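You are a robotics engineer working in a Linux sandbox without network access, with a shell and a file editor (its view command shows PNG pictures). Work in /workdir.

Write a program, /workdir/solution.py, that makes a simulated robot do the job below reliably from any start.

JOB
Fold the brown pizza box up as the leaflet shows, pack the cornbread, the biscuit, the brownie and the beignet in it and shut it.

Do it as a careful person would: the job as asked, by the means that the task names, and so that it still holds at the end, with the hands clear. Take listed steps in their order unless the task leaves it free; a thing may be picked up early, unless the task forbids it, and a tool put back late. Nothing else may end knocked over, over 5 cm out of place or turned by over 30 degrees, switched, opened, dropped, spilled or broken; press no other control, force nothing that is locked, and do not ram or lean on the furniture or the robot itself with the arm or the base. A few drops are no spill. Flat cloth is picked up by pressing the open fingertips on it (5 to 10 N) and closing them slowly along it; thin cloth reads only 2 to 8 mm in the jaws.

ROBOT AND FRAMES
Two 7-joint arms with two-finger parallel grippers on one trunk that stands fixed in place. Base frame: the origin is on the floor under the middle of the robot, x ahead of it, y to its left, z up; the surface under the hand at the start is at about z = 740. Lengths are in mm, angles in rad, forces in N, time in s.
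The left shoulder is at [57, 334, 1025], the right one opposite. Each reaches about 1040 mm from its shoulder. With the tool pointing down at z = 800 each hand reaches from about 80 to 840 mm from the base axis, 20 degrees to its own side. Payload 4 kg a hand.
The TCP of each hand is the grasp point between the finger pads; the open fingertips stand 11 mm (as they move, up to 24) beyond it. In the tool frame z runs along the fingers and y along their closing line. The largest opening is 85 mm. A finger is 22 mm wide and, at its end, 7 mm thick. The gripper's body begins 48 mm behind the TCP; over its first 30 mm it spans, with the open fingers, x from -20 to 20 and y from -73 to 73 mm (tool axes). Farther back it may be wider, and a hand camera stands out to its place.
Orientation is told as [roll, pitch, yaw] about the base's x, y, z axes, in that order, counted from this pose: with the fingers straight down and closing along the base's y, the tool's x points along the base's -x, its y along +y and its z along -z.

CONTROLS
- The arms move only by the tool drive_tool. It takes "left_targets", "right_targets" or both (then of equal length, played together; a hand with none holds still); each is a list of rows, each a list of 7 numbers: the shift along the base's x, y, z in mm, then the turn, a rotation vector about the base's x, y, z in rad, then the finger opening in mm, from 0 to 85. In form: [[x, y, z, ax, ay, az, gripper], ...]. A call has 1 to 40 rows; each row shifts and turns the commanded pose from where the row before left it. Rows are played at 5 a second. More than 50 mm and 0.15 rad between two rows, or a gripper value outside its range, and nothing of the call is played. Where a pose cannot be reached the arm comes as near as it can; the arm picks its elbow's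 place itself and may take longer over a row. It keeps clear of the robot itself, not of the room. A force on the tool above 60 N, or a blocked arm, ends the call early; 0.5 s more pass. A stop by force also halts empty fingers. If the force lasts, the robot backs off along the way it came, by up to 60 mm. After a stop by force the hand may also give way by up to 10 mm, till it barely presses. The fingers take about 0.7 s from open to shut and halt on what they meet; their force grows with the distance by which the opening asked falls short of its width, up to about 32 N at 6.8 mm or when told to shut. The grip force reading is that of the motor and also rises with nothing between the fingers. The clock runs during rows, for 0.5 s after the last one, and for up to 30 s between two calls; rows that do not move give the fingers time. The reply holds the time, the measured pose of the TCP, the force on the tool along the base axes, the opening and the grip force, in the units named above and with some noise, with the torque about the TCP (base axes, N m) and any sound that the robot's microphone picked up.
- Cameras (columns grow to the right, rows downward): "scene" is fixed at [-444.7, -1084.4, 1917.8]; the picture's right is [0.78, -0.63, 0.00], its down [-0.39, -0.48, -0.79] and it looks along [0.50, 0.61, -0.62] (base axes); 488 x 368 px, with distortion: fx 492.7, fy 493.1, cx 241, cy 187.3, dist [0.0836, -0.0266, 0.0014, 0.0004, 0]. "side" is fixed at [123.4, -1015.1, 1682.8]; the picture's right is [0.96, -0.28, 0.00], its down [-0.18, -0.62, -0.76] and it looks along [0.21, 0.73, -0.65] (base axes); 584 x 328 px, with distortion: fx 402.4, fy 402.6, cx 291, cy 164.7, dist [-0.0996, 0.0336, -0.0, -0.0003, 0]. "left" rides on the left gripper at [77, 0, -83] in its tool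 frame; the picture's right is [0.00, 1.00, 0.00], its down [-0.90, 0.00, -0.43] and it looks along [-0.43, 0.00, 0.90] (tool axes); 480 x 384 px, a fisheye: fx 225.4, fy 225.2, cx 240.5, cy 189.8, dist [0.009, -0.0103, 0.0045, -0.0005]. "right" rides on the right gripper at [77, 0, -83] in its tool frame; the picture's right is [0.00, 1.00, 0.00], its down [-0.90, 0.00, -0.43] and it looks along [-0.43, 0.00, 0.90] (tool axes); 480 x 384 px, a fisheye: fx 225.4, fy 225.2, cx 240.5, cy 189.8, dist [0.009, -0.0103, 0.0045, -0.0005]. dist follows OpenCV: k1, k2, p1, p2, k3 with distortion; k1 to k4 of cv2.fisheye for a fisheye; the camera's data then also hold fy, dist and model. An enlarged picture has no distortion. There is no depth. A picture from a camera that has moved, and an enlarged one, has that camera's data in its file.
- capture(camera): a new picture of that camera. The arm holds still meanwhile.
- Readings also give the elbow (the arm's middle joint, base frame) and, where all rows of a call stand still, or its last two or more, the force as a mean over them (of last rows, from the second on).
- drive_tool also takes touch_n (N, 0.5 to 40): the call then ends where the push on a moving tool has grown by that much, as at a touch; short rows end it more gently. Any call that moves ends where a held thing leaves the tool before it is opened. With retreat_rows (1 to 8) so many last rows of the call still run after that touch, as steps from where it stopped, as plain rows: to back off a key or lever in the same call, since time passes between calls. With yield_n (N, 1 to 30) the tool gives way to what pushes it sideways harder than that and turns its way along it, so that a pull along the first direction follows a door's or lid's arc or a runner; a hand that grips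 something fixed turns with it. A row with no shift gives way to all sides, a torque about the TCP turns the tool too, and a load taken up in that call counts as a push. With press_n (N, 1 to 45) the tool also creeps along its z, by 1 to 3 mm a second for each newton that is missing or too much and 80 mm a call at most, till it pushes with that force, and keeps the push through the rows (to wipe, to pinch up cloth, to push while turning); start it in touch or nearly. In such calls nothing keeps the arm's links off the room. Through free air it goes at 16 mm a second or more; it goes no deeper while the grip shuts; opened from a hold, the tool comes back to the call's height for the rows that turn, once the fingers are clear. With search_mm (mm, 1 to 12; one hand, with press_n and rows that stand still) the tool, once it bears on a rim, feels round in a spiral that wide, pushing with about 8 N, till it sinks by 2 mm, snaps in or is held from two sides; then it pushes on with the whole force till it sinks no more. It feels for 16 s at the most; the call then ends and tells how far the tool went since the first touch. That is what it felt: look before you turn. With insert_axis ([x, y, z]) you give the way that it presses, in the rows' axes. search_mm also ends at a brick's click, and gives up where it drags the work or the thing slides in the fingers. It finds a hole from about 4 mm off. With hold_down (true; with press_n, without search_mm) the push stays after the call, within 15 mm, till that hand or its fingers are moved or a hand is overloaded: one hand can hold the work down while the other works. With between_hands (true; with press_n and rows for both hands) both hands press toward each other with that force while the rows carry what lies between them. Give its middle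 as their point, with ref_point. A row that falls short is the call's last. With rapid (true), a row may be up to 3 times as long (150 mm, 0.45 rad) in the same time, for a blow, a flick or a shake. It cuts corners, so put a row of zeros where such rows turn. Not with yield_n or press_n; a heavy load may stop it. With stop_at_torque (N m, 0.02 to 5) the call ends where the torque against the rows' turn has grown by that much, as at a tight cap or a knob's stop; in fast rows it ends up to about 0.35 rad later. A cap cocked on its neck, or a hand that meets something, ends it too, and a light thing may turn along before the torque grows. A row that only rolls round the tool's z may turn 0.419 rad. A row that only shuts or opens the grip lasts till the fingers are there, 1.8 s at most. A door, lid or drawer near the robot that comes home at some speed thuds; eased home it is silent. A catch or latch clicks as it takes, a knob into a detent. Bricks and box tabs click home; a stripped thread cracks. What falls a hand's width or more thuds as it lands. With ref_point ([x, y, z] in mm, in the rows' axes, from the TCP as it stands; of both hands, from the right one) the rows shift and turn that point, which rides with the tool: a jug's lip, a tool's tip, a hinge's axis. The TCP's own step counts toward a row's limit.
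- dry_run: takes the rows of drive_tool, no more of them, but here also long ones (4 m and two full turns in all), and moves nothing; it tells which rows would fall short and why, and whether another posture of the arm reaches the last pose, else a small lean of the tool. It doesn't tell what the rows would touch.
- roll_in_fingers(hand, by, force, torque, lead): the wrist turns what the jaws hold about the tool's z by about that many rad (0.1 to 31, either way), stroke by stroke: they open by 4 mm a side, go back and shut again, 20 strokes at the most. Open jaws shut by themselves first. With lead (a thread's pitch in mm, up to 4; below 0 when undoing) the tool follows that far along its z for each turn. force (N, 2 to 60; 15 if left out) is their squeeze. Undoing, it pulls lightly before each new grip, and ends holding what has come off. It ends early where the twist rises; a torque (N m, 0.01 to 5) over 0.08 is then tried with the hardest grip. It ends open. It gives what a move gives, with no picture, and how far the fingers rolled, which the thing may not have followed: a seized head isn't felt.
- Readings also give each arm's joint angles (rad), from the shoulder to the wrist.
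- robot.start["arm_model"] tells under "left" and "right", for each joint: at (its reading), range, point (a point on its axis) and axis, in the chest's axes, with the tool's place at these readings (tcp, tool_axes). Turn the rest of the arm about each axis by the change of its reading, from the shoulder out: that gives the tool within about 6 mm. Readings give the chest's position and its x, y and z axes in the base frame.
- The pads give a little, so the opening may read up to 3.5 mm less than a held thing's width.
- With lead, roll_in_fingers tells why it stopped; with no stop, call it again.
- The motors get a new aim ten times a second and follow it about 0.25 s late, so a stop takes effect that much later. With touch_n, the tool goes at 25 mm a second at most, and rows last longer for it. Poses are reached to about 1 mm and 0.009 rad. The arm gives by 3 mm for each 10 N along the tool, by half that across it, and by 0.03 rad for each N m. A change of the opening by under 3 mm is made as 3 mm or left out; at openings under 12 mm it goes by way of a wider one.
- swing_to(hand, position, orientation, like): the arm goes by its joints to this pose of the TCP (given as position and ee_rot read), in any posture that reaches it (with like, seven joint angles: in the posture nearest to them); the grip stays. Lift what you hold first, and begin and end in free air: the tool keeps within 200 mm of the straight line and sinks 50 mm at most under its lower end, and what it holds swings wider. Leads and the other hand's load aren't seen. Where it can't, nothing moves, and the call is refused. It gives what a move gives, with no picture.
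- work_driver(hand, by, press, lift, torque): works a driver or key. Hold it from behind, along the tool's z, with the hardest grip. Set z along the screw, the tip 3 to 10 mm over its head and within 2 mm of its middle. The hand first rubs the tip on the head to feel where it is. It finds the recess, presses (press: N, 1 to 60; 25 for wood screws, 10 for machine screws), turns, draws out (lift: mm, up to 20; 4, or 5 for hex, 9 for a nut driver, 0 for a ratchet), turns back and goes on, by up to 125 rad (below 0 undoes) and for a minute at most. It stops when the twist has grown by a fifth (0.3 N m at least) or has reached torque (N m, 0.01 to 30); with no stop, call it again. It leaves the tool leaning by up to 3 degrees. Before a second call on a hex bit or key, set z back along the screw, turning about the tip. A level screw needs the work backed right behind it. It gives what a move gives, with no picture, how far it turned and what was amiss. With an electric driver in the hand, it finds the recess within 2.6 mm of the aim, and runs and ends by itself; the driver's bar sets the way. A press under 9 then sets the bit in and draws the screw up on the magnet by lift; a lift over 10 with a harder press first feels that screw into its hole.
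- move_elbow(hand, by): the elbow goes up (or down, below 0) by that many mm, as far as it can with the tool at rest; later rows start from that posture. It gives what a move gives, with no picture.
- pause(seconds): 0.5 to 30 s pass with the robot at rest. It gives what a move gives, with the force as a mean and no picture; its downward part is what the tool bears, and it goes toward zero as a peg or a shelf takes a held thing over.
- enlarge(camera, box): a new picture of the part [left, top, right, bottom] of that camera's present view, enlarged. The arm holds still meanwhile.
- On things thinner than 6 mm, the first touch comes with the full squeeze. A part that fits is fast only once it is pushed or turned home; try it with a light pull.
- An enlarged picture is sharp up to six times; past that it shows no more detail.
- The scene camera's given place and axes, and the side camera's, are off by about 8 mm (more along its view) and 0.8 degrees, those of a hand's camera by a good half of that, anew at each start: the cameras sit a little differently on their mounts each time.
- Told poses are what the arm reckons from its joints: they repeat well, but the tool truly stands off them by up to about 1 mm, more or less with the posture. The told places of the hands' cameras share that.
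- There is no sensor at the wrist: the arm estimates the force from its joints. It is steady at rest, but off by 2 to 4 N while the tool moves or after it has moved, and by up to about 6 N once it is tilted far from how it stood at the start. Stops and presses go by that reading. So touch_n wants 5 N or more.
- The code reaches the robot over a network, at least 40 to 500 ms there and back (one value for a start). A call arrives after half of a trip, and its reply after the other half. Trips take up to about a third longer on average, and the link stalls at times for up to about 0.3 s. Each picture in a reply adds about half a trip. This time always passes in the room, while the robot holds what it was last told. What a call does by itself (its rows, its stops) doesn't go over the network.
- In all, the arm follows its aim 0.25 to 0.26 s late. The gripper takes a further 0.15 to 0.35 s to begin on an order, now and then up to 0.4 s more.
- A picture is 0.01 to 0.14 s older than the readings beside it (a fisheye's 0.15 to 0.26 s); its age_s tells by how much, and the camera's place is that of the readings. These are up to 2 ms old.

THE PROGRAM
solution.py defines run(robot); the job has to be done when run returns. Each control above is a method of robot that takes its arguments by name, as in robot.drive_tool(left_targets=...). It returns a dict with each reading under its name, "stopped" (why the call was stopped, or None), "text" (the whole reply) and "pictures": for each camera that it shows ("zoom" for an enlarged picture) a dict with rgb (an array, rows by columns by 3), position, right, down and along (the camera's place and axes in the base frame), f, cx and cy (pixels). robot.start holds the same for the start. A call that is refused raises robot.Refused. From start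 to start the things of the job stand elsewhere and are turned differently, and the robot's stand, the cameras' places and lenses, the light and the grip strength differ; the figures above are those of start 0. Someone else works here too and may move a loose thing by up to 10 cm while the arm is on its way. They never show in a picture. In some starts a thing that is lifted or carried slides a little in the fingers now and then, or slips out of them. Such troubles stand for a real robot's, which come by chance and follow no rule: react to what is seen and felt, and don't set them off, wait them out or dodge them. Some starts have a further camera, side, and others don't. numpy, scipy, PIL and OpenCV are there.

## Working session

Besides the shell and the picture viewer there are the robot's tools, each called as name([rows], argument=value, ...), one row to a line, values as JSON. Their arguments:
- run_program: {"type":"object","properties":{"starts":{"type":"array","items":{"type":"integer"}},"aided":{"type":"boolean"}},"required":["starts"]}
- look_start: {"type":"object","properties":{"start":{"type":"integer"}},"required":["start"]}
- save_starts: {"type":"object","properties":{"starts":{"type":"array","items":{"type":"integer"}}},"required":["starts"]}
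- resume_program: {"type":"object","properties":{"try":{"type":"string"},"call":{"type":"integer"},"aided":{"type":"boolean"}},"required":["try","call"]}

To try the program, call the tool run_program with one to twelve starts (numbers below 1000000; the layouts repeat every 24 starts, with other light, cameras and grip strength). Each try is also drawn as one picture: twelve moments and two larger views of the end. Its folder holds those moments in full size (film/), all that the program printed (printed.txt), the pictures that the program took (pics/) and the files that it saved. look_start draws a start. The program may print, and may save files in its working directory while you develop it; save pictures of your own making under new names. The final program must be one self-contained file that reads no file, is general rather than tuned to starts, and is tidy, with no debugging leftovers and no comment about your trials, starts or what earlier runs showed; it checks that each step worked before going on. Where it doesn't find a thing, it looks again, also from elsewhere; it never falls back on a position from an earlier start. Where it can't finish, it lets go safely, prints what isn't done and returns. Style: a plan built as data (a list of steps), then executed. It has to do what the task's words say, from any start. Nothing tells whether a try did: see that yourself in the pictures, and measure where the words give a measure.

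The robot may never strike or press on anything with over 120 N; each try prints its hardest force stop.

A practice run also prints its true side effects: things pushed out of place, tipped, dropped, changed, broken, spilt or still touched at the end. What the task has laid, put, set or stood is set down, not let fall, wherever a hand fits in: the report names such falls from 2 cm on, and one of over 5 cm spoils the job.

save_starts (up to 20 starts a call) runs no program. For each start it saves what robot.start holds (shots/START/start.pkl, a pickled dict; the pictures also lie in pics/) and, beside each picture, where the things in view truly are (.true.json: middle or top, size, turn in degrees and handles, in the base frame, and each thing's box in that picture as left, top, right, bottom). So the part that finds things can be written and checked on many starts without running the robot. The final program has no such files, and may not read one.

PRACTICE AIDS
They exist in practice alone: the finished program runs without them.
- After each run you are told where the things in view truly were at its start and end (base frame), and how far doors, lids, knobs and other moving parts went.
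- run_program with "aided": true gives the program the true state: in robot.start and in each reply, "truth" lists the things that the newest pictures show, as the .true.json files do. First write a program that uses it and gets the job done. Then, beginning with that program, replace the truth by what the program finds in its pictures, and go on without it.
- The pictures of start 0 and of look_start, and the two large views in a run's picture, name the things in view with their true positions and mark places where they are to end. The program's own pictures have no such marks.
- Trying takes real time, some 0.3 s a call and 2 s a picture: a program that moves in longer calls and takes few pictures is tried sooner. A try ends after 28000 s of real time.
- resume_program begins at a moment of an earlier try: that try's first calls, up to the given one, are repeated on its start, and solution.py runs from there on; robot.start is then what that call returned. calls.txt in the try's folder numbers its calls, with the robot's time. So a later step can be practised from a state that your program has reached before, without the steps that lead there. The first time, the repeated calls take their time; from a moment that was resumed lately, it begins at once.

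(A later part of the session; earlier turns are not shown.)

```bash
cd /workdir/work; wc -l s_*.py; cat s_base.py s_model.py
```

```text
  239 s_base.py
   93 s_model.py
  125 s_plan.py
  465 s_skills.py
  341 s_vision.py
 1263 total
"""Fold a pizza box from its flat blank, pack four pastries in it and shut the lid.

Lengths are in mm and angles in degrees. The box frame has its origin on the table under
the middle of the box's floor: u runs across the box, away from the robot, v runs along it
toward the front wall, and z is up.
"""
import re
from collections import namedtuple

import cv2
import numpy as np
from scipy.spatial.transform import Rotation

TABLE = 740.0
X, Y, Z = np.eye(3)
HANDS = ("left", "right")
OTHER = {"left": "right", "right": "left"}
SIDE = {"left": 1, "right": -1}
WORK_YAW = {"left": 270, "right": 90}  # closing along u, cameras facing away from each other
SHOULDER = {"left": np.array([60, 330, 1025.0]), "right": np.array([60, -330, 1025.0])}
WRIST_TO_TIP = 334
REACH = (290, 695)  # of the wrist from the shoulder
FULL_STRETCH = 712
MOST_GIVE = 27  # an arm held back further than this counts as blocked
FINGERS_DOWN = np.diag([-1.0, 1.0, -1.0])

Pose = namedtuple("Pose", "position axes opening")


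class Trouble(Exception):
    """A step cannot go on as planned."""


# ---------------------------------------------------------------- geometry

def sin(angle):
    return np.sin(np.radians(angle))


def cos(angle):
    return np.cos(np.radians(angle))


def wrap(angle, period=360):
    return (angle + period / 2) % period - period / 2


def turn(axis, angle):
    return Rotation.from_rotvec(np.radians(angle) * np.asarray(axis, float)).as_matrix()


def tool(yaw, lean_u=0, lean_v=0):
    """Tool axes: fingers down, turned by yaw, the wrist leaning toward +u and +v."""
    return turn(Y, lean_u) @ turn(X, -lean_v) @ turn(Z, yaw) @ FINGERS_DOWN


def tip_length(opening):
    """How far the fingertips stand beyond the TCP."""
    return np.sqrt(57.1 ** 2 - (opening / 2 - 4.9) ** 2) - 32.5


class Frame:
    """A place and a heading on the table."""

    def __init__(self, x=0.0, y=0.0, yaw=0.0):
        self.place = np.array([x, y, yaw], float)

    @property
    def axes(self):
        return turn(Z, self.place[2])

    @property
    def origin(self):
        return np.array([self.place[0], self.place[1], TABLE])

    def world(self, points):
        return self.origin + np.asarray(points, float) @ self.axes.T

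    def local(self, points):
        return (np.asarray(points, float) - self.origin) @ self.axes

    def tip(self, point, axes, opening=0, offset=(0, 0, 0)):
        """The pose that puts the middle of the fingertips, plus a tool offset, at a point."""
        axes = self.axes @ axes
        lever = np.array([0, 0, tip_length(opening)]) + offset
        return Pose(self.world(point) - axes @ lever, axes, opening)

    def to_wrist(self, hand, point, axes):
        return self.world(np.asarray(point, float) - axes[:, 2] * WRIST_TO_TIP) - SHOULDER[hand]

    def beyond_reach(self, hand, point, axes):
        span = np.linalg.norm(self.to_wrist(hand, point, axes))
        return max(span - REACH[1], REACH[0] - span, 0)

    def reachable(self, hand, points, axes):
        """These tool axes, leaned no more than the arm needs to reach all the points."""
        for _ in range(40):
            spans = sorted((self.to_wrist(hand, p, axes) for p in points), key=np.linalg.norm)
            if np.linalg.norm(spans[-1]) > REACH[1]:
                toward = -spans[-1]
            elif np.linalg.norm(spans[0]) < REACH[0]:
                toward = spans[0]
            else:
                break
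            axis = np.cross(Z, toward @ self.axes)
            axes = turn(axis / np.linalg.norm(axis), 1) @ axes
        return axes


# ---------------------------------------------------------------- arms

class Arms:
    """Drives both hands through absolute poses and keeps the commanded ones."""

    def __init__(self, robot):
        self.robot = robot
        self.reply = robot.start
        self.clicks = 0
        self.aim = {hand: self.measured(hand) for hand in HANDS}

    def measured(self, hand):
        axes = Rotation.from_euler("xyz", self.reply[hand + "_ee_rot"]).as_matrix() @ FINGERS_DOWN
        opening = float(np.clip(self.reply[hand + "_gripper_width"], 0, 85))
        return Pose(np.array(self.reply[hand + "_position"], float), axes, opening)

    def force(self, hand):
        return np.array(self.reply[hand + "_ft_force"], float)

    def adopt(self, hand):
        """Count further moves from where the hand really is."""
        self.aim[hand] = self.measured(hand)._replace(opening=self.aim[hand].opening)

    def shifted(self, hand, shift):
        return self.aim[hand]._replace(position=self.aim[hand].position + shift)

    def raised(self, hand, height):
        """The hand's pose moved straight up until its fingertips are this high."""
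        aim = self.aim[hand]
        tip = aim.position + aim.axes[:, 2] * tip_length(aim.opening)
        return self.shifted(hand, Z * max(TABLE + height - tip[2], 0))

    def follow(self, step=40, still=0, touch=None, **paths):
        """Play a pose or a list of poses for each hand, at most `step` mm in a row."""
        paths = {hand: [path] if isinstance(path, Pose) else path for hand, path in paths.items()}
        rows, legs = {hand: [] for hand in paths}, []
        for leg, poses in enumerate(zip(*paths.values())):
            moves = [(pose.position - self.aim[hand].position,
                      Rotation.from_matrix(pose.axes @ self.aim[hand].axes.T).as_rotvec())
                     for hand, pose in zip(paths, poses)]
            count = max(int(max(np.linalg.norm(shift) / step, np.linalg.norm(spin) / 0.14)) + 1
                        for shift, spin in moves)
            legs += [leg] * count
            for hand, pose, move in zip(paths, poses, moves):
                rows[hand] += [[*(np.concatenate(move) / count).tolist(), float(pose.opening)]] * count
                self.aim[hand] = pose
        for hand in paths:
            rows[hand] += [[0, 0, 0, 0, 0, 0, float(self.aim[hand].opening)]] * still
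        for first in range(0, len(legs) + still, 40):
            targets = {hand + "_targets": rows[hand][first:first + 40] for hand in paths}
            self.note(self.robot.drive_tool(**targets, **({"touch_n": touch} if touch else {})))
            if self.reply["stopped"]:
                whole = {hand: paths.get(hand, [self.aim[hand]] * (leg + 1)) for hand in HANDS}
                for hand in HANDS:
                    self.adopt(hand)
                slip = re.search(r"row (\d+).*left the tool", self.reply["stopped"])
                if not slip:
                    raise Trouble(self.reply["stopped"])
                # Card that brushes past the jaws is told as a slip too: go on, the next look will tell.
                leg = legs[min(first + int(slip[1]), len(legs)) - 1]
                return self.follow(step, still, touch, **{hand: path[leg:] for hand, path in whole.items()})
        for hand in paths:
            if hand + " hand out of reach" in self.reply["text"]:
                self.adopt(hand)

    def travel(self, step=40, **paths):
        """Move through free air and make sure of arriving."""
        goals = {hand: path if isinstance(path, Pose) else path[-1] for hand, path in paths.items()}
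        for way in (paths, goals, goals):
            self.follow(step, 1, **way)
            for hand in goals:
                self.adopt(hand)
            if all(np.linalg.norm(self.aim[hand].position - goal.position) < 5 for hand, goal in goals.items()):
                return
        raise Trouble("a hand cannot reach its place")

    def press(self, forces, **others):
        """From 15 mm above a surface, push straight down on it with each hand's force."""
        idle = {hand: self.force(hand) for hand in forces}

        def lowered(hand, depth, relief=0):
            inward = (SHOULDER[hand] - self.aim[hand].position) * (1, 1, 0)
            span = np.linalg.norm(inward)
            sag = np.interp(span, [350, 800], [0, 0.3])  # a stretched arm gives outward as it gives upward
            return self.shifted(hand, depth * (sag * inward / span - Z) + relief)

        self.follow(4, **{hand: self.shifted(hand, -17 * Z) for hand in forces}, **others)
        for _ in range(4):
            moves = {}
            for hand, force in forces.items():
                push = self.force(hand) - idle[hand]
                give = self.measured(hand).position[2] - self.aim[hand].position[2]
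                depth = np.clip((force - push[2]) / np.clip(push[2] / max(give, 2), 1.1, 3), -10, min(MOST_GIVE - give, 12))
                if abs(push[2] - force) > 1.5 + 0.07 * force and abs(depth) > 0.5:
                    moves[hand] = lowered(hand, depth, push * (0.2, 0.2, 0))
            if moves:
                self.follow(4, **moves)

    def set_opening(self, hand, opening):
        self.follow(still=3, **{hand: self.aim[hand]._replace(opening=opening)})

    def let_go(self, hand, opening):
        self.set_opening(hand, opening)
        self.adopt(hand)

    def unwind(self, hand, yaw):
        """Turn a hand that points down to this yaw, the way round that frees its last joint."""
        aim = self.aim[hand]
        now = np.degrees(np.arctan2(-aim.axes[0, 1], aim.axes[1, 1]))
        joint = np.degrees(self.reply[hand + "_joint angles"][6])
        by = min(wrap(yaw - now) + np.array([-360, 0, 360]), key=lambda d: abs(joint - SIDE[hand] * d))
        self.travel(**{hand: [Pose(aim.position, tool(now + by * k / 3), 0) for k in (1, 2, 3)]})

    def untwist(self, hand):
        """Swing an arm whose shoulder faces backward into the usual posture, high above the table."""
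        if abs(self.reply[hand + "_joint angles"][0]) > 1.6:
            self.travel(**{hand: Frame().tip((370, 300 * SIDE[hand], 340), self.aim[hand].axes)})
            self.note(self.robot.swing_to(
                hand=hand, position=list(self.reply[hand + "_position"]),
                orientation=list(self.reply[hand + "_ee_rot"]), like=[0, 0.2, 0, 1.6, 0, 1.3, 0]))
            self.adopt(hand)

    def wait(self, seconds):
        self.note(self.robot.pause(seconds=seconds))

    def note(self, reply):
        self.reply = reply
        self.clicks += sum(line.count("click") for line in reply["text"].splitlines() if line.startswith("heard"))


# ---------------------------------------------------------------- the box

CARD = 3.0
# A panel hinges on its parent along a line through `hinge`, square to `outward`.
# All are given as they lie in the flat blank.
Panel = namedtuple("Panel", "parent hinge outward outline")


def mirrored(half):
    return half + [(-u, v) for u, v in reversed(half)]


def blank():
    panels = {
        "floor": Panel(None, None, None, mirrored([(86.5, -91.5), (86.5, 91.5)])),
        "front wall": Panel("floor", (0, 91.5), (0, 1), mirrored([(85, 91.5), (85, 146.7)])),
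        "wall top": Panel("front wall", (0, 146.7), (0, 1), mirrored([(85, 146.7), (85, 153.5)])),
        "inner wall": Panel("wall top", (0, 153.5), (0, 1), mirrored(
            [(84, 153.5), (81, 207), (63, 207), (62, 210), (32, 210), (31, 207)])),
        "back wall": Panel("floor", (0, -91.5), (0, -1), mirrored([(85, -146.5), (85, -91.5)])),
        "lid": Panel("back wall", (0, -146.5), (0, -1), mirrored([(82.4, -320), (82.4, -146.5)])),
        "flap": Panel("lid", (0, -320), (0, -1), mirrored([(65.8, -367.3), (78, -320)])),
    }
    wing = [(82.4, -150), (90.7, -152), (104, -164.3), (119, -184.4), (129.4, -205), (129.4, -295.4), (82.4, -314)]
    ear = [(88, 88.3), (140, 88.3), (140, 128), (129.7, 148.6), (88, 148.6)]
    for side, s in (("near", -1), ("far", 1)):
        panels[side + " wall"] = Panel("floor", (86.5 * s, 0), (s, 0), [
            (86.5 * s, -88.3), (141.8 * s, -88.3), (141.8 * s, 88.3), (86.5 * s, 88.3)])
        panels[side + " wing"] = Panel("lid", (82.4 * s, 0), (s, 0), [(u * s, v) for u, v in wing])
        for end, e in (("back", -1), ("front", 1)):
            panels[f"{side} {end} ear"] = Panel(side + " wall", (0, 88.3 * e), (0, e),
                                                [(u * s, v * e) for u, v in ear])
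    return panels


PANELS = blank()


class Box(Frame):
    """Where the box lies and how far each of its panels is folded."""

    def __init__(self, x=0.0, y=0.0, yaw=0.0):
        super().__init__(x, y, yaw)
        self.angles = {name: 0.0 for name, panel in PANELS.items() if panel.parent}

    @property
    def state(self):
        return np.array([*self.place, *self.angles.values()])

    @state.setter
    def state(self, state):
        self.place = np.array(state[:3])
        self.angles = dict(zip(self.angles, state[3:]))

    def bends(self):
        """For each panel, the turn and shift from the flat blank to the base frame."""
        bends = {"floor": (self.axes, self.origin)}
        for name, angle in self.angles.items():
            panel = PANELS[name]
            axes, shift = bends[panel.parent]
            bend = turn((panel.outward[1], -panel.outward[0], 0), angle)
            hinge = np.array([*panel.hinge, CARD / 2])
            bends[name] = (axes @ bend, shift + axes @ (hinge - bend @ hinge))
        return bends


# ---------------------------------------------------------------- the food

BOARD = 10.0
# `corner` is a radius, `top` the top face's share of the width, `squeeze` how far the jaws
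# shut beyond the width, and `spot` the place in the box.
Kind = namedtuple("Kind", "size corner top tone squeeze spot")
FOODS = {
    "cornbread": Kind((48, 48, 28), 2, 1, (0.37, 0.08, 0.02), 1.5, (36, -38)),
    "biscuit": Kind((53, 53, 31), 26.5, 0.88, (0.27, 0.03, 0.03), 3.5, (-36, -38)),
    "brownie": Kind((50, 46, 24), 2, 1, (0.25, -0.13, -0.05), 4, (36, 35)),
    "beignet": Kind((54, 54, 29), 15, 0.75, (0.08, 0.01, 0.06), 2.3, (-36, 35)),
}


class Food(Frame):
    """Where a pastry lies, and how high above the table it rests."""

    def __init__(self, name, x, y):
        super().__init__(x, y)
        self.kind, self.rest = FOODS[name], 0.0

    def distance(self, points):
        """How far points are from its outline, seen from above."""
        beyond = np.abs(self.local(points)[..., :2]) - np.array(self.kind.size[:2]) / 2 + self.kind.corner
        return np.linalg.norm(np.maximum(beyond, 0), axis=-1) + np.minimum(beyond.max(-1), 0) - self.kind.corner
```

```bash
cd /workdir/work; cat s_skills.py
```

```text
# ---------------------------------------------------------------- handling the card

def watch(job, unsure=()):
    """Raise both hands over the box and look at all of it."""
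    arms, box = job.arms, job.box

    def above(hand, v, lean):
        return box.tip((0, v, 175), holder_axes(box, hand, (0, v, 175), lean))

    arms.travel(**{hand: arms.raised(hand, 130) for hand in HANDS})
    for _ in range(3):
        lid_is_up = box.angles["back wall"] > 12
        arms.travel(left=above("left", 20 if job.locked else 45, 4),
                    right=box.tip((0, -330, 270), tool(180, 0, -15)) if lid_is_up else above("right", -200, 4))
        if job.look(unsure) < 30:
            return
    raise Trouble("the box does not stay in place")


def hover(job, stance):
    """Go to the poses that stance() gives and make sure that the box is still under them."""
    job.arms.travel(**stance())
    if job.look() > 12:
        raise Trouble("the box has been moved")


def drag(job, goal):
    """Slide the box toward a place with a fingertip near each of its ends."""
    arms, box = job.arms, job.box

    def pick(choices, deepest):
        return next((v for v in choices if 25 < box.world((0, v, 0))[0] - job.table_edge < deepest), choices[-1])

    spots = {"left": pick((30, -20) if box.angles["near front ear"] > 30 else (125, 60, 0), 250),
             "right": pick((-270, -230, -190), 320)}

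    def route():
        stretch = max(np.linalg.norm(Frame(*goal).world((0, v, 0)) - box.world((0, v, 0))) for v in spots.values())
        way = (goal - box.place) * min(stretch + 4, 130) / stretch
        return [Frame(*(box.place + way * t)) for t in np.linspace(0, 1, 7)]

    axes = {hand: Frame().reachable(hand, [frame.world((0, v, -TABLE)) for frame in route()],
                                    tool(WORK_YAW[hand], 0, 5 * SIDE[hand])) for hand, v in spots.items()}

    def fingers(frame, height):
        return {hand: frame.tip((0, v, height), frame.axes.T @ axes[hand]) for hand, v in spots.items()}

    hover(job, lambda: fingers(box, 110))
    arms.travel(25, **fingers(box, 17))
    shifts = {hand: [frame.world((0, v, 0)) - box.world((0, v, 0)) for frame in route()[1:]] for hand, v in spots.items()}
    ways = {hand: np.linalg.norm(shifts[hand][-1]) for hand in HANDS}
    arms.press({hand: 8 + 10 * ways[hand] / max(ways.values()) for hand in HANDS})  # the pivot bears less
    arms.follow(8, **{hand: [arms.shifted(hand, shift) for shift in shifts[hand]] for hand in HANDS})
    box.place = route()[-1].place
    watch(job)


Station = namedtuple("Station", "inset clearance most_y least_x", defaults=[0])


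def square_up(job, station):
    """Bring the box square to the table, `inset` in from its edge and clear of other things."""
    goal = np.array([max(job.table_edge + station.inset, station.least_x),
                     min(job.free_until - station.clearance, station.most_y), 0])
    for _ in range(8):
        if np.all(np.abs(job.box.place - goal) < (8, 15, 3)):
            return
        drag(job, goal)
    raise Trouble("the box does not slide into place")


def holder_axes(box, hand, point, lean):
    return box.reachable(hand, [point], tool(WORK_YAW[hand], 0, lean * SIDE[hand]))


def lift_edge(job, hand, finger, outward, length, angle):
    """Push a fingertip against a flat panel's edge and lift it by friction, so that it stays ajar.

    finger(out, height) is the pose with the fingertip this far out from the hinge."""
    arms, outward = job.arms, job.box.axes @ outward
    arms.follow(3, **{OTHER[hand]: arms.shifted(OTHER[hand], 3.5 * outward)})
    for overlap in (13, 14, 15, 16):
        arms.follow(5, **{hand: finger(length + 7, -4.5)})
        idle = arms.force(hand)
        arms.follow(3, **{hand: finger(length - overlap, -4.5)})
        arms.follow(5, **{hand: [finger(length * cos(a) - overlap * cos(a / 2), (length - 0.3 * overlap) * sin(a))
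                                 for a in range(0, angle + 1, 5)]})
        bears = (arms.force(hand) - idle) @ outward > 4
        arms.follow(12, **{hand: [finger(length + 10, length * sin(angle)), finger(length + 12, 9)]})
        if bears:
            return


Crease = namedtuple("Crease", "hand yaw hinge length holder peak hold lean late_lean")
CREASES = {
    "far wall": Crease("right", 90, (86.5, -10), 54.5, (-20, 10), 153, 8, 0, 18),
    "near wall": Crease("left", 270, (-86.5, 10), 54.5, (20, -10), 155, 8, 0, 18),
    "near wing": Crease("left", 270, (-82.4, -222), 45.6, (20, -245), 159, 8, 10, 18),
    "far wing": Crease("right", 90, (82.4, -250), 45.6, (-20, -230), 155, 8, 0, 18),
    "flap": Crease("right", 180, (0, -320), 45.5, (0, -215), 125, 0, 0, 0),
}


def crease(job, name, attempt=0):
    """Fold a panel up from the table and overbend it, so that it springs back to upright."""
    arms, box, spec = job.arms, job.box, CREASES[name]
    hand, holder, length = spec.hand, OTHER[spec.hand], spec.length
    hinge, outward = np.array([*spec.hinge, 0]), np.array([*PANELS[name].outward, 0])
    upright = tool(spec.yaw)
    pad_back = (0, -7 * np.sign(upright[:, 1] @ outward), 0)

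    def leaned(lean):
        return turn(np.cross(Z, outward), 2) @ tool(spec.yaw, 0, lean * SIDE[hand])

    least = next((lean for lean in range(spec.lean, 34, 2) if np.linalg.norm(
        box.to_wrist(hand, hinge + outward * length / 2, leaned(lean))) < FULL_STRETCH), 34)

    def finger(out, height, late=0):
        lean = least + late * max(spec.late_lean - least, 0)
        return box.tip(hinge + outward * out + Z * (height + 8.5 * sin(lean)), leaned(lean), 0, pad_back)

    def against(angle):
        radius, gap = length - 12, np.interp(angle, [90, 130], [7, 1.5])
        return finger(radius * cos(angle) + gap * sin(angle), radius * sin(angle) - gap * cos(angle),
                      np.interp(angle, [90, 120], [0.5, 1]))

    def hold(height):
        return box.tip((*spec.holder, height), holder_axes(box, holder, (*spec.holder, 0), 24))

    hover(job, lambda: {hand: finger(length + 8, 100), holder: hold(100)})
    arms.travel(25, **{hand: finger(length + 8, 12), holder: hold(18)})
    arms.press({holder: 35})
    is_creased = box.angles[name] > 60
    if not is_creased:
        lift_edge(job, hand, finger, outward, length, 50)
    scale = length / 54.5
    arms.follow(6, **{hand: [finger(length + 11, 0), finger(length - 7, 0), finger(length - 11, 10 * scale),
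                             finger(length - 17 * scale, 20 * scale), finger(25.5 * scale, 31 * scale, 0.2),
                             finger(13.5, length - 15.5, 0.4), against(90)]})
    peak = spec.peak + 4 * attempt * is_creased
    arms.follow(10, **{hand: [against(a) for a in np.linspace(95, peak, 7)]})
    if spec.hold:
        arms.wait(spec.hold)
    arms.follow(15, **{hand: [against(a) for a in np.linspace(peak, 90, 5)]
                       + [finger(length - 12, length - 10, 1), finger(length - 12, 100, 1)]})
    arms.travel(**{holder: arms.raised(holder, 100)})
    box.angles[name] = 0.56 * peak
    watch(job, [name])


EARS = {end: (f"far {end} ear", f"near {end} ear") for end in ("back", "front")}
EAR_FOLDED = 60


def fold_ears(job, end, attempt=0):
    """Sweep the two ears at one end of the side walls in over the floor."""
    arms, box = job.arms, job.box
    e = 1 if end == "front" else -1
    hand = "left" if end == "front" else "right"
    holder = OTHER[hand]

    def finger(s, angle, height=22):
        axes = box.reachable(hand, [(125 * s, 135 * e, 22), (40 * s, 60 * e, 22)], tool(WORK_YAW[hand], 0, 8 * e))
        along, normal = np.array([-sin(angle), cos(angle)]), np.array([cos(angle), sin(angle)])
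        thickness = max(np.abs(normal) @ (7, 11), np.abs(normal) @ (13.5, 7.5)) + CARD / 2
        u, v = np.array([86.5, 88.3]) + 45 * along + thickness * normal
        return box.tip((u * s, v * e, height), axes)

    def brace(s, height):
        """On the floor, with the knuckle where it keeps the wall from tipping in: there the ear would jam."""
        axes = holder_axes(box, holder, (53 * s, -44 * e, 0), 18)
        return box.tip((53 * s + 52 * axes[0, 2], -44 * e, height), axes)

    for s, name in zip((1, -1), EARS[end]):
        if box.angles[name] > EAR_FOLDED:
            continue
        hover(job, lambda: {hand: finger(s, -35, 110), holder: brace(s, 110)})
        arms.travel(25, **{hand: finger(s, -35), holder: brace(s, 18)})
        arms.press({holder: 28})
        arms.follow(10, **{hand: [finger(s, a) for a in range(-30, 146, 5)]})
        arms.wait(8)
        arms.follow(15, **{hand: [finger(s, a) for a in range(145, 54, -15)] + [finger(s, 55, 110)]})
        arms.travel(**{holder: arms.raised(holder, 110)})
        box.angles[name] = 83
    watch(job, EARS[end])


FRONT = ("front wall", "wall top", "inner wall")
LOCKED = dict.fromkeys([*FRONT, "near wall", "far wall", "near front ear", "far front ear"], 90)


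def roll_front(job, attempt=0):
    """Raise the front wall, roll the inner wall over the ears and press its tabs home."""
    arms, box = job.arms, job.box
    press_spot = (-68, 84, 55)
    tilt = next((t for t in range(0, 24, 2) if np.linalg.norm(
        box.to_wrist("right", press_spot, tool(90, t - 12, -30))) > REACH[0]), 24)

    def pusher(v, height, opening=0, lean=2):
        return box.tip((0, v, height), tool(180, 0, lean), opening, (0, opening / 2 + 7, 0))

    def swing(radius, angle, dv=0, dz=0, opening=0, lean=2):
        return pusher(91.5 + radius * cos(angle) + dv, radius * sin(angle) + dz, opening, lean)

    def jaws(v, height, opening, lean=0):
        return box.tip((0, v, height), tool(180, 0, lean), opening, (0, -opening / 2, 0))

    def hold(height):
        return box.tip((0, -30, height), holder_axes(box, "right", (0, -30, 0), 15))

    hover(job, lambda: dict(left=pusher(215, 100), right=hold(100)))
    arms.travel(25, left=pusher(214, 12), right=hold(18))
    arms.press({"right": 35})
    lift_edge(job, "left", lambda out, height: pusher(151.5 + out, height), Y, 55.5, 60)
    arms.follow(6, left=[pusher(208, 8), pusher(198, 18), swing(104, 26, 6, -17), swing(104, 35, 6, -17)])
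    arms.follow(8, left=[swing(104, a, 5, -16) for a in (45, 55, 62)])
    arms.follow(8, left=[swing(91, 70, 3, 0, 20, 6), swing(91, 85, 2, 0, 38, 12),
                         swing(91, 97, 0, 0, 38, 16), swing(91, 108, 0, 0, 38, 20)])
    arms.follow(6, left=[jaws(98, 62, 38, 20), jaws(94, 52, 38, 20), jaws(94, 42, 38, 20)])
    for height, opening, lean in ((32, 38, 12), (26, 36, 6), (22, 30, 0), (19, 22, 0), (17, 14, 0)):
        arms.follow(6, 1, left=jaws(94, height, opening, lean))
    arms.set_opening("left", 5)
    arms.follow(2, left=box.tip((0, 88, 12), tool(180, tilt), 5))

    def presser(height):
        return box.tip((*press_spot[:2], height), tool(90, tilt - 12, -30), 0, (6, 0, 0))

    arms.travel(right=arms.raised("right", 70))
    arms.follow(right=presser(88))
    arms.travel(15, right=presser(76))
    arms.press({"right": 40})
    arms.wait(8)
    arms.travel(right=[presser(88), hold(130)])
    arms.let_go("left", 45)
    box.angles.update(LOCKED)
    watch(job, FRONT)
    job.locked = arms.clicks >= 2 and all(abs(box.angles[name] - 90) < 20 for name in FRONT)
    if job.locked:
        box.angles.update(LOCKED)


def raise_back(job, attempt=0):
    """Swing the lid up by its flap, so that the back wall is creased against the ears."""
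    arms, box = job.arms, job.box

    def grip(angle, opening, out=0):
        lean = min(box.angles["flap"] - 90 + angle, 25)
        radius = 228.5 + 2 * min(angle / 20, 1)
        return box.tip((0, -91.5 - radius * cos(angle) + (16 + out) * sin(lean),
                        1.5 + radius * sin(angle) + (16 + out) * cos(lean)), tool(180, 0, lean), opening)

    def hold(height):
        return box.tip((0, 20, height), holder_axes(box, "left", (0, 20, 0), 24))

    start = max(box.angles["back wall"], 0)
    hover(job, lambda: dict(left=hold(100), right=grip(start, 30, 80)))
    arms.travel(25, left=hold(18), right=grip(start, 30, 40))
    arms.press({"left": 28}, right=grip(start, 30))
    arms.follow(still=4, right=grip(start, 0))
    arms.follow(20, right=[grip(a, 0) for a in np.linspace(start + 5, 92, 18)])
    arms.wait(8)
    arms.follow(20, right=[grip(a, 0) for a in np.linspace(87, 52, 8)])
    arms.follow(still=3, right=grip(52, 30))
    arms.adopt("right")
    arms.travel(right=grip(52, 30, 60), left=arms.raised("left", 100))
    box.angles.update({"back wall": 35, "flap": 56})
    watch(job, ["back wall"])


LID = ("back wall", "lid", "flap", "near wing", "far wing")


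def shut_lid(job, attempt=0):
    """Bring the lid over with one open hand while the other tucks the flap in."""
    arms, box = job.arms, job.box

    def closer(angle, radius, opening, lean, out=0):
        """The front finger on the lid, which has swung this far; the other behind the back wall."""
        along, outside = np.array([-cos(angle), sin(angle)]), np.array([-sin(angle), -cos(angle)])
        root = np.array([-91.5, 1.5]) + 55 * (along if angle <= 90 else np.array([0, 1]))
        face = np.clip(-4 * outside @ (cos(lean), -sin(lean)), -1, 1)
        return box.tip((0, *(root + radius * along + (1.5 + out) * outside)), tool(180, 0, lean), opening,
                       (0, -(opening / 2 + 3.5 + 3.5 * face), 0))

    def rising(angle):
        return closer(angle, 135 - 0.9 * (angle - 50), max(angle - 60, 0), -60 + 0.55 * (angle - 50))

    def falling(angle):
        return closer(angle, np.interp(angle, [90, 150, 186], [99, 76, 74]), np.interp(angle, [90, 130], [30, 85]),
                      np.interp(angle, [90, 140], [-38, -30]))

    def tucker(v, height, lean):
        return box.tip((0, v, height), tool(270, 0, lean), 0, (-11, 0, 0))

    def hold(height):
        return box.tip((0, 80, height), tool(270, 0, 38))

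    hover(job, lambda: dict(left=hold(120), right=box.tip((0, -330, 260), tool(180, 0, -20))))
    arms.travel(left=hold(78), right=box.tip((0, -300, 110), tool(180, 0, -58)))
    arms.press({"left": 26}, right=closer(50, 135, 0, -60, 25))
    arms.follow(15, right=[rising(a) for a in range(50, 91, 5)])
    arms.follow(12, right=[falling(a) for a in range(95, 141, 5)])
    arms.travel(20, left=[hold(74), tucker(130, 72, 38), tucker(130, 78, 0)])
    arms.follow(8, right=[falling(a) for a in range(145, 161, 5)])
    arms.follow(6, left=[tucker(112, 78, 0), tucker(100, 70, 4), tucker(88, 64, 10), tucker(77, 63, 15)])
    arms.follow(3, right=[falling(168), falling(175)])
    arms.travel(15, left=[tucker(100, 66, 15), tucker(130, 100, 15)])
    arms.follow(3, right=falling(183))
    arms.wait(8)
    arms.travel(8, right=[arms.shifted("right", box.axes @ (0, -6, 10)), arms.shifted("right", box.axes @ (0, -20, 90))])
    box.angles.update({"back wall": 89, "lid": 92, "flap": 88})
    watch(job, LID[1:])


# ---------------------------------------------------------------- handling the food

# Heights of the fingertips above the ground that a pastry lies on, and above the table.
GRIP_HEIGHT, RELEASE_HEIGHT, CARRY_HEIGHT = 10, 14, 82
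LEAST_GRIP = 1.1  # N
Grip = namedtuple("Grip", "heading lean width")


def seek(job, name):
    """Look down where a pastry was last seen, and then along the table."""
    last = [job.foods[name].place[:2]] if name in job.foods else []
    sweep = [(job.table_edge + 140, job.box.place[1] + v) for v in (420, 280, 140, 0)]
    for x, y in last + sweep:
        point = (x, y - 30, 190)
        job.arms.travel(left=Frame().tip(point, Frame().reachable("left", [point], tool(260))))
        if name in job.look_at_food():
            return job.foods[name]
    raise Trouble(f"the {name} is not in sight")


def jaw_axes(heading, lean):
    """The left hand's axes, leaned toward its camera so that the pads stay upright."""
    return turn(Z, heading - 270) @ tool(270, 0, lean)


def choose_grip(job, food):
    """The grip that reaches both a pastry and its spot and leaves the fingers most room."""
    box, here = job.box, Frame(*food.place[:2])
    others = [other for other in job.foods.values() if other is not food]
    faces = range(0, 360, 15 if 2 * food.kind.corner >= food.kind.size[0] else 90)
    grips = [Grip((food.place[2] + face) % 360, lean, food.kind.size[1 - face // 90 % 2])
             for face in faces for lean in range(0, 25, 2)]

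    def cost(grip):
        axes, level_axes = jaw_axes(grip.heading, grip.lean), jaw_axes(grip.heading, 0)
        strain = sum(here.beyond_reach("left", (0, 0, z), axes)
                     + box.beyond_reach("left", (*food.kind.spot, z), jaw_axes(270, grip.lean)) for z in (20, 90))
        fingers = here.world(np.array([(x, y * (grip.width / 2 + 14), 0) for x in (-11, 0, 11) for y in (-1, 1)]) @ level_axes.T)
        room = min([other.distance(fingers).min() for other in others] + [3])
        if food.rest == CARD:
            room = min(room, 80 - np.abs(box.local(fingers)[:, :2]).max())
        camera_depth = here.world(axes @ (110, 0, -100))[0] - job.table_edge
        return 2 * strain + 10 * (3 - room) + grip.lean + abs(grip.heading - 245) / 8 + max(camera_depth - 260, 0)

    return min((grip for grip in grips if 113 < grip.heading < 297), key=cost)


INNER_RIM = stack([ring(mirrored([(78, -84), (78, 76)]))], [0])


def is_packed(job, name):
    """Whether a pastry was last seen lying on the box's floor, clear of where the lid tucks in."""
    food = job.foods.get(name)
    return food is not None and food.rest == CARD and food.distance(job.box.world(INNER_RIM)).min() > 0


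def is_on_spot(job, name):
    return is_packed(job, name) and np.abs(job.box.local(job.foods[name].origin)[:2] - FOODS[name].spot).max() < 15


def grasp(arms, opening):
    """Shut the left hand no further than it takes to feel a soft thing; tell the opening."""
    for opening in opening - 1.25 * np.arange(4):
        arms.set_opening("left", opening + 3.3)
        arms.set_opening("left", opening)
        forces = []
        for _ in range(3):
            arms.wait(0.5)
            forces.append(arms.reply["left_grasp_force"])
        if np.mean(forces) > LEAST_GRIP:
            return opening
        arms.let_go("left", opening + 7)
    raise Trouble("the fingers have found nothing")


def in_hand(job, name):
    """Whether a pastry's top shows between the left hand's fingers."""
    view, pose = job.views(["left"])[0], job.arms.measured("left")
    x, y, z = pose.position + pose.axes[:, 2] * tip_length(pose.opening)
    patch = level(x + np.arange(-12, 13, 3), y + np.arange(-12, 13, 3), z - TABLE - GRIP_HEIGHT + FOODS[name].size[2])
    return seen_mean(view.at(view.likeness(name), patch).ravel()) > 0


def still_there(job, name, tolerance):
    """A pastry as it is seen now. It has to be about where it was, across and along the closing line."""
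    food = spot_food(job.views(["left"])[0], name, job.box, job.table_edge)
    axes = job.arms.aim["left"].axes[:, :2]
    if food is None or np.any(np.abs((food.origin - job.foods[name].origin) @ axes) > tolerance):
        raise Trouble(f"the {name} has been moved")
    return food


def pack(job, name, attempt=0):
    """Lift a pastry with a light grip and set it down on its spot in the box."""
    arms, box = job.arms, job.box
    food = seek(job, name)

    def jaws(frame, point, heading, opening):
        return frame.tip(point, jaw_axes(heading, grip.lean), grip.width)._replace(opening=opening)

    def over(height, opening):
        return jaws(Frame(*food.place[:2]), (0, 0, height), grip.heading, opening)

    def inside(height, opening, v=food.kind.spot[1]):
        return jaws(box, (food.kind.spot[0], v, height), 270, opening)

    def carry(pose):
        arms.travel(20, left=pose)
        if not in_hand(job, name):
            raise Trouble(f"the {name} is not in the hand")

    def set_down(pose, rest):
        carry(pose(CARRY_HEIGHT, opening))
        arms.follow(4, touch=7, left=pose(rest + RELEASE_HEIGHT + 8, opening))
        arms.follow(4, left=pose(rest + RELEASE_HEIGHT, opening))
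        arms.let_go("left", grip.width + 6)
        arms.travel(20, left=pose(110, grip.width + 6))

    grip = choose_grip(job, food)
    arms.travel(left=over(135, grip.width + 12))
    food = job.foods[name] = still_there(job, name, 12)
    grip = choose_grip(job, food)
    arms.travel(25, left=over(100, grip.width + 12))
    arms.travel(25, left=over(food.rest + food.kind.size[2] + 10, grip.width + 12))
    still_there(job, name, (16, 6))
    arms.follow(2, touch=6, left=over(food.rest + (RELEASE_HEIGHT if food.rest == CARD else GRIP_HEIGHT), grip.width + 12))
    still_there(job, name, (18, 10))
    opening = grasp(arms, grip.width - food.kind.squeeze)
    del job.foods[name]
    try:
        carry(over(CARRY_HEIGHT, opening))
        carry(inside(CARRY_HEIGHT, opening, 140))
        job.look(hands=["right"])
        set_down(inside, CARD)
    except Trouble:
        if in_hand(job, name):
            arms.travel(15, left=arms.raised("left", CARRY_HEIGHT))
            set_down(over, food.rest)
        raise
    watch(job)
    job.look_at_food()


def repack(job, attempt=0):
    """Look into the box once more and put back whatever does not lie in it."""
    job.foods.clear()
    watch(job)
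    job.look_at_food()
    for name in FOODS:
        if not is_packed(job, name):
            pack(job, name)
```

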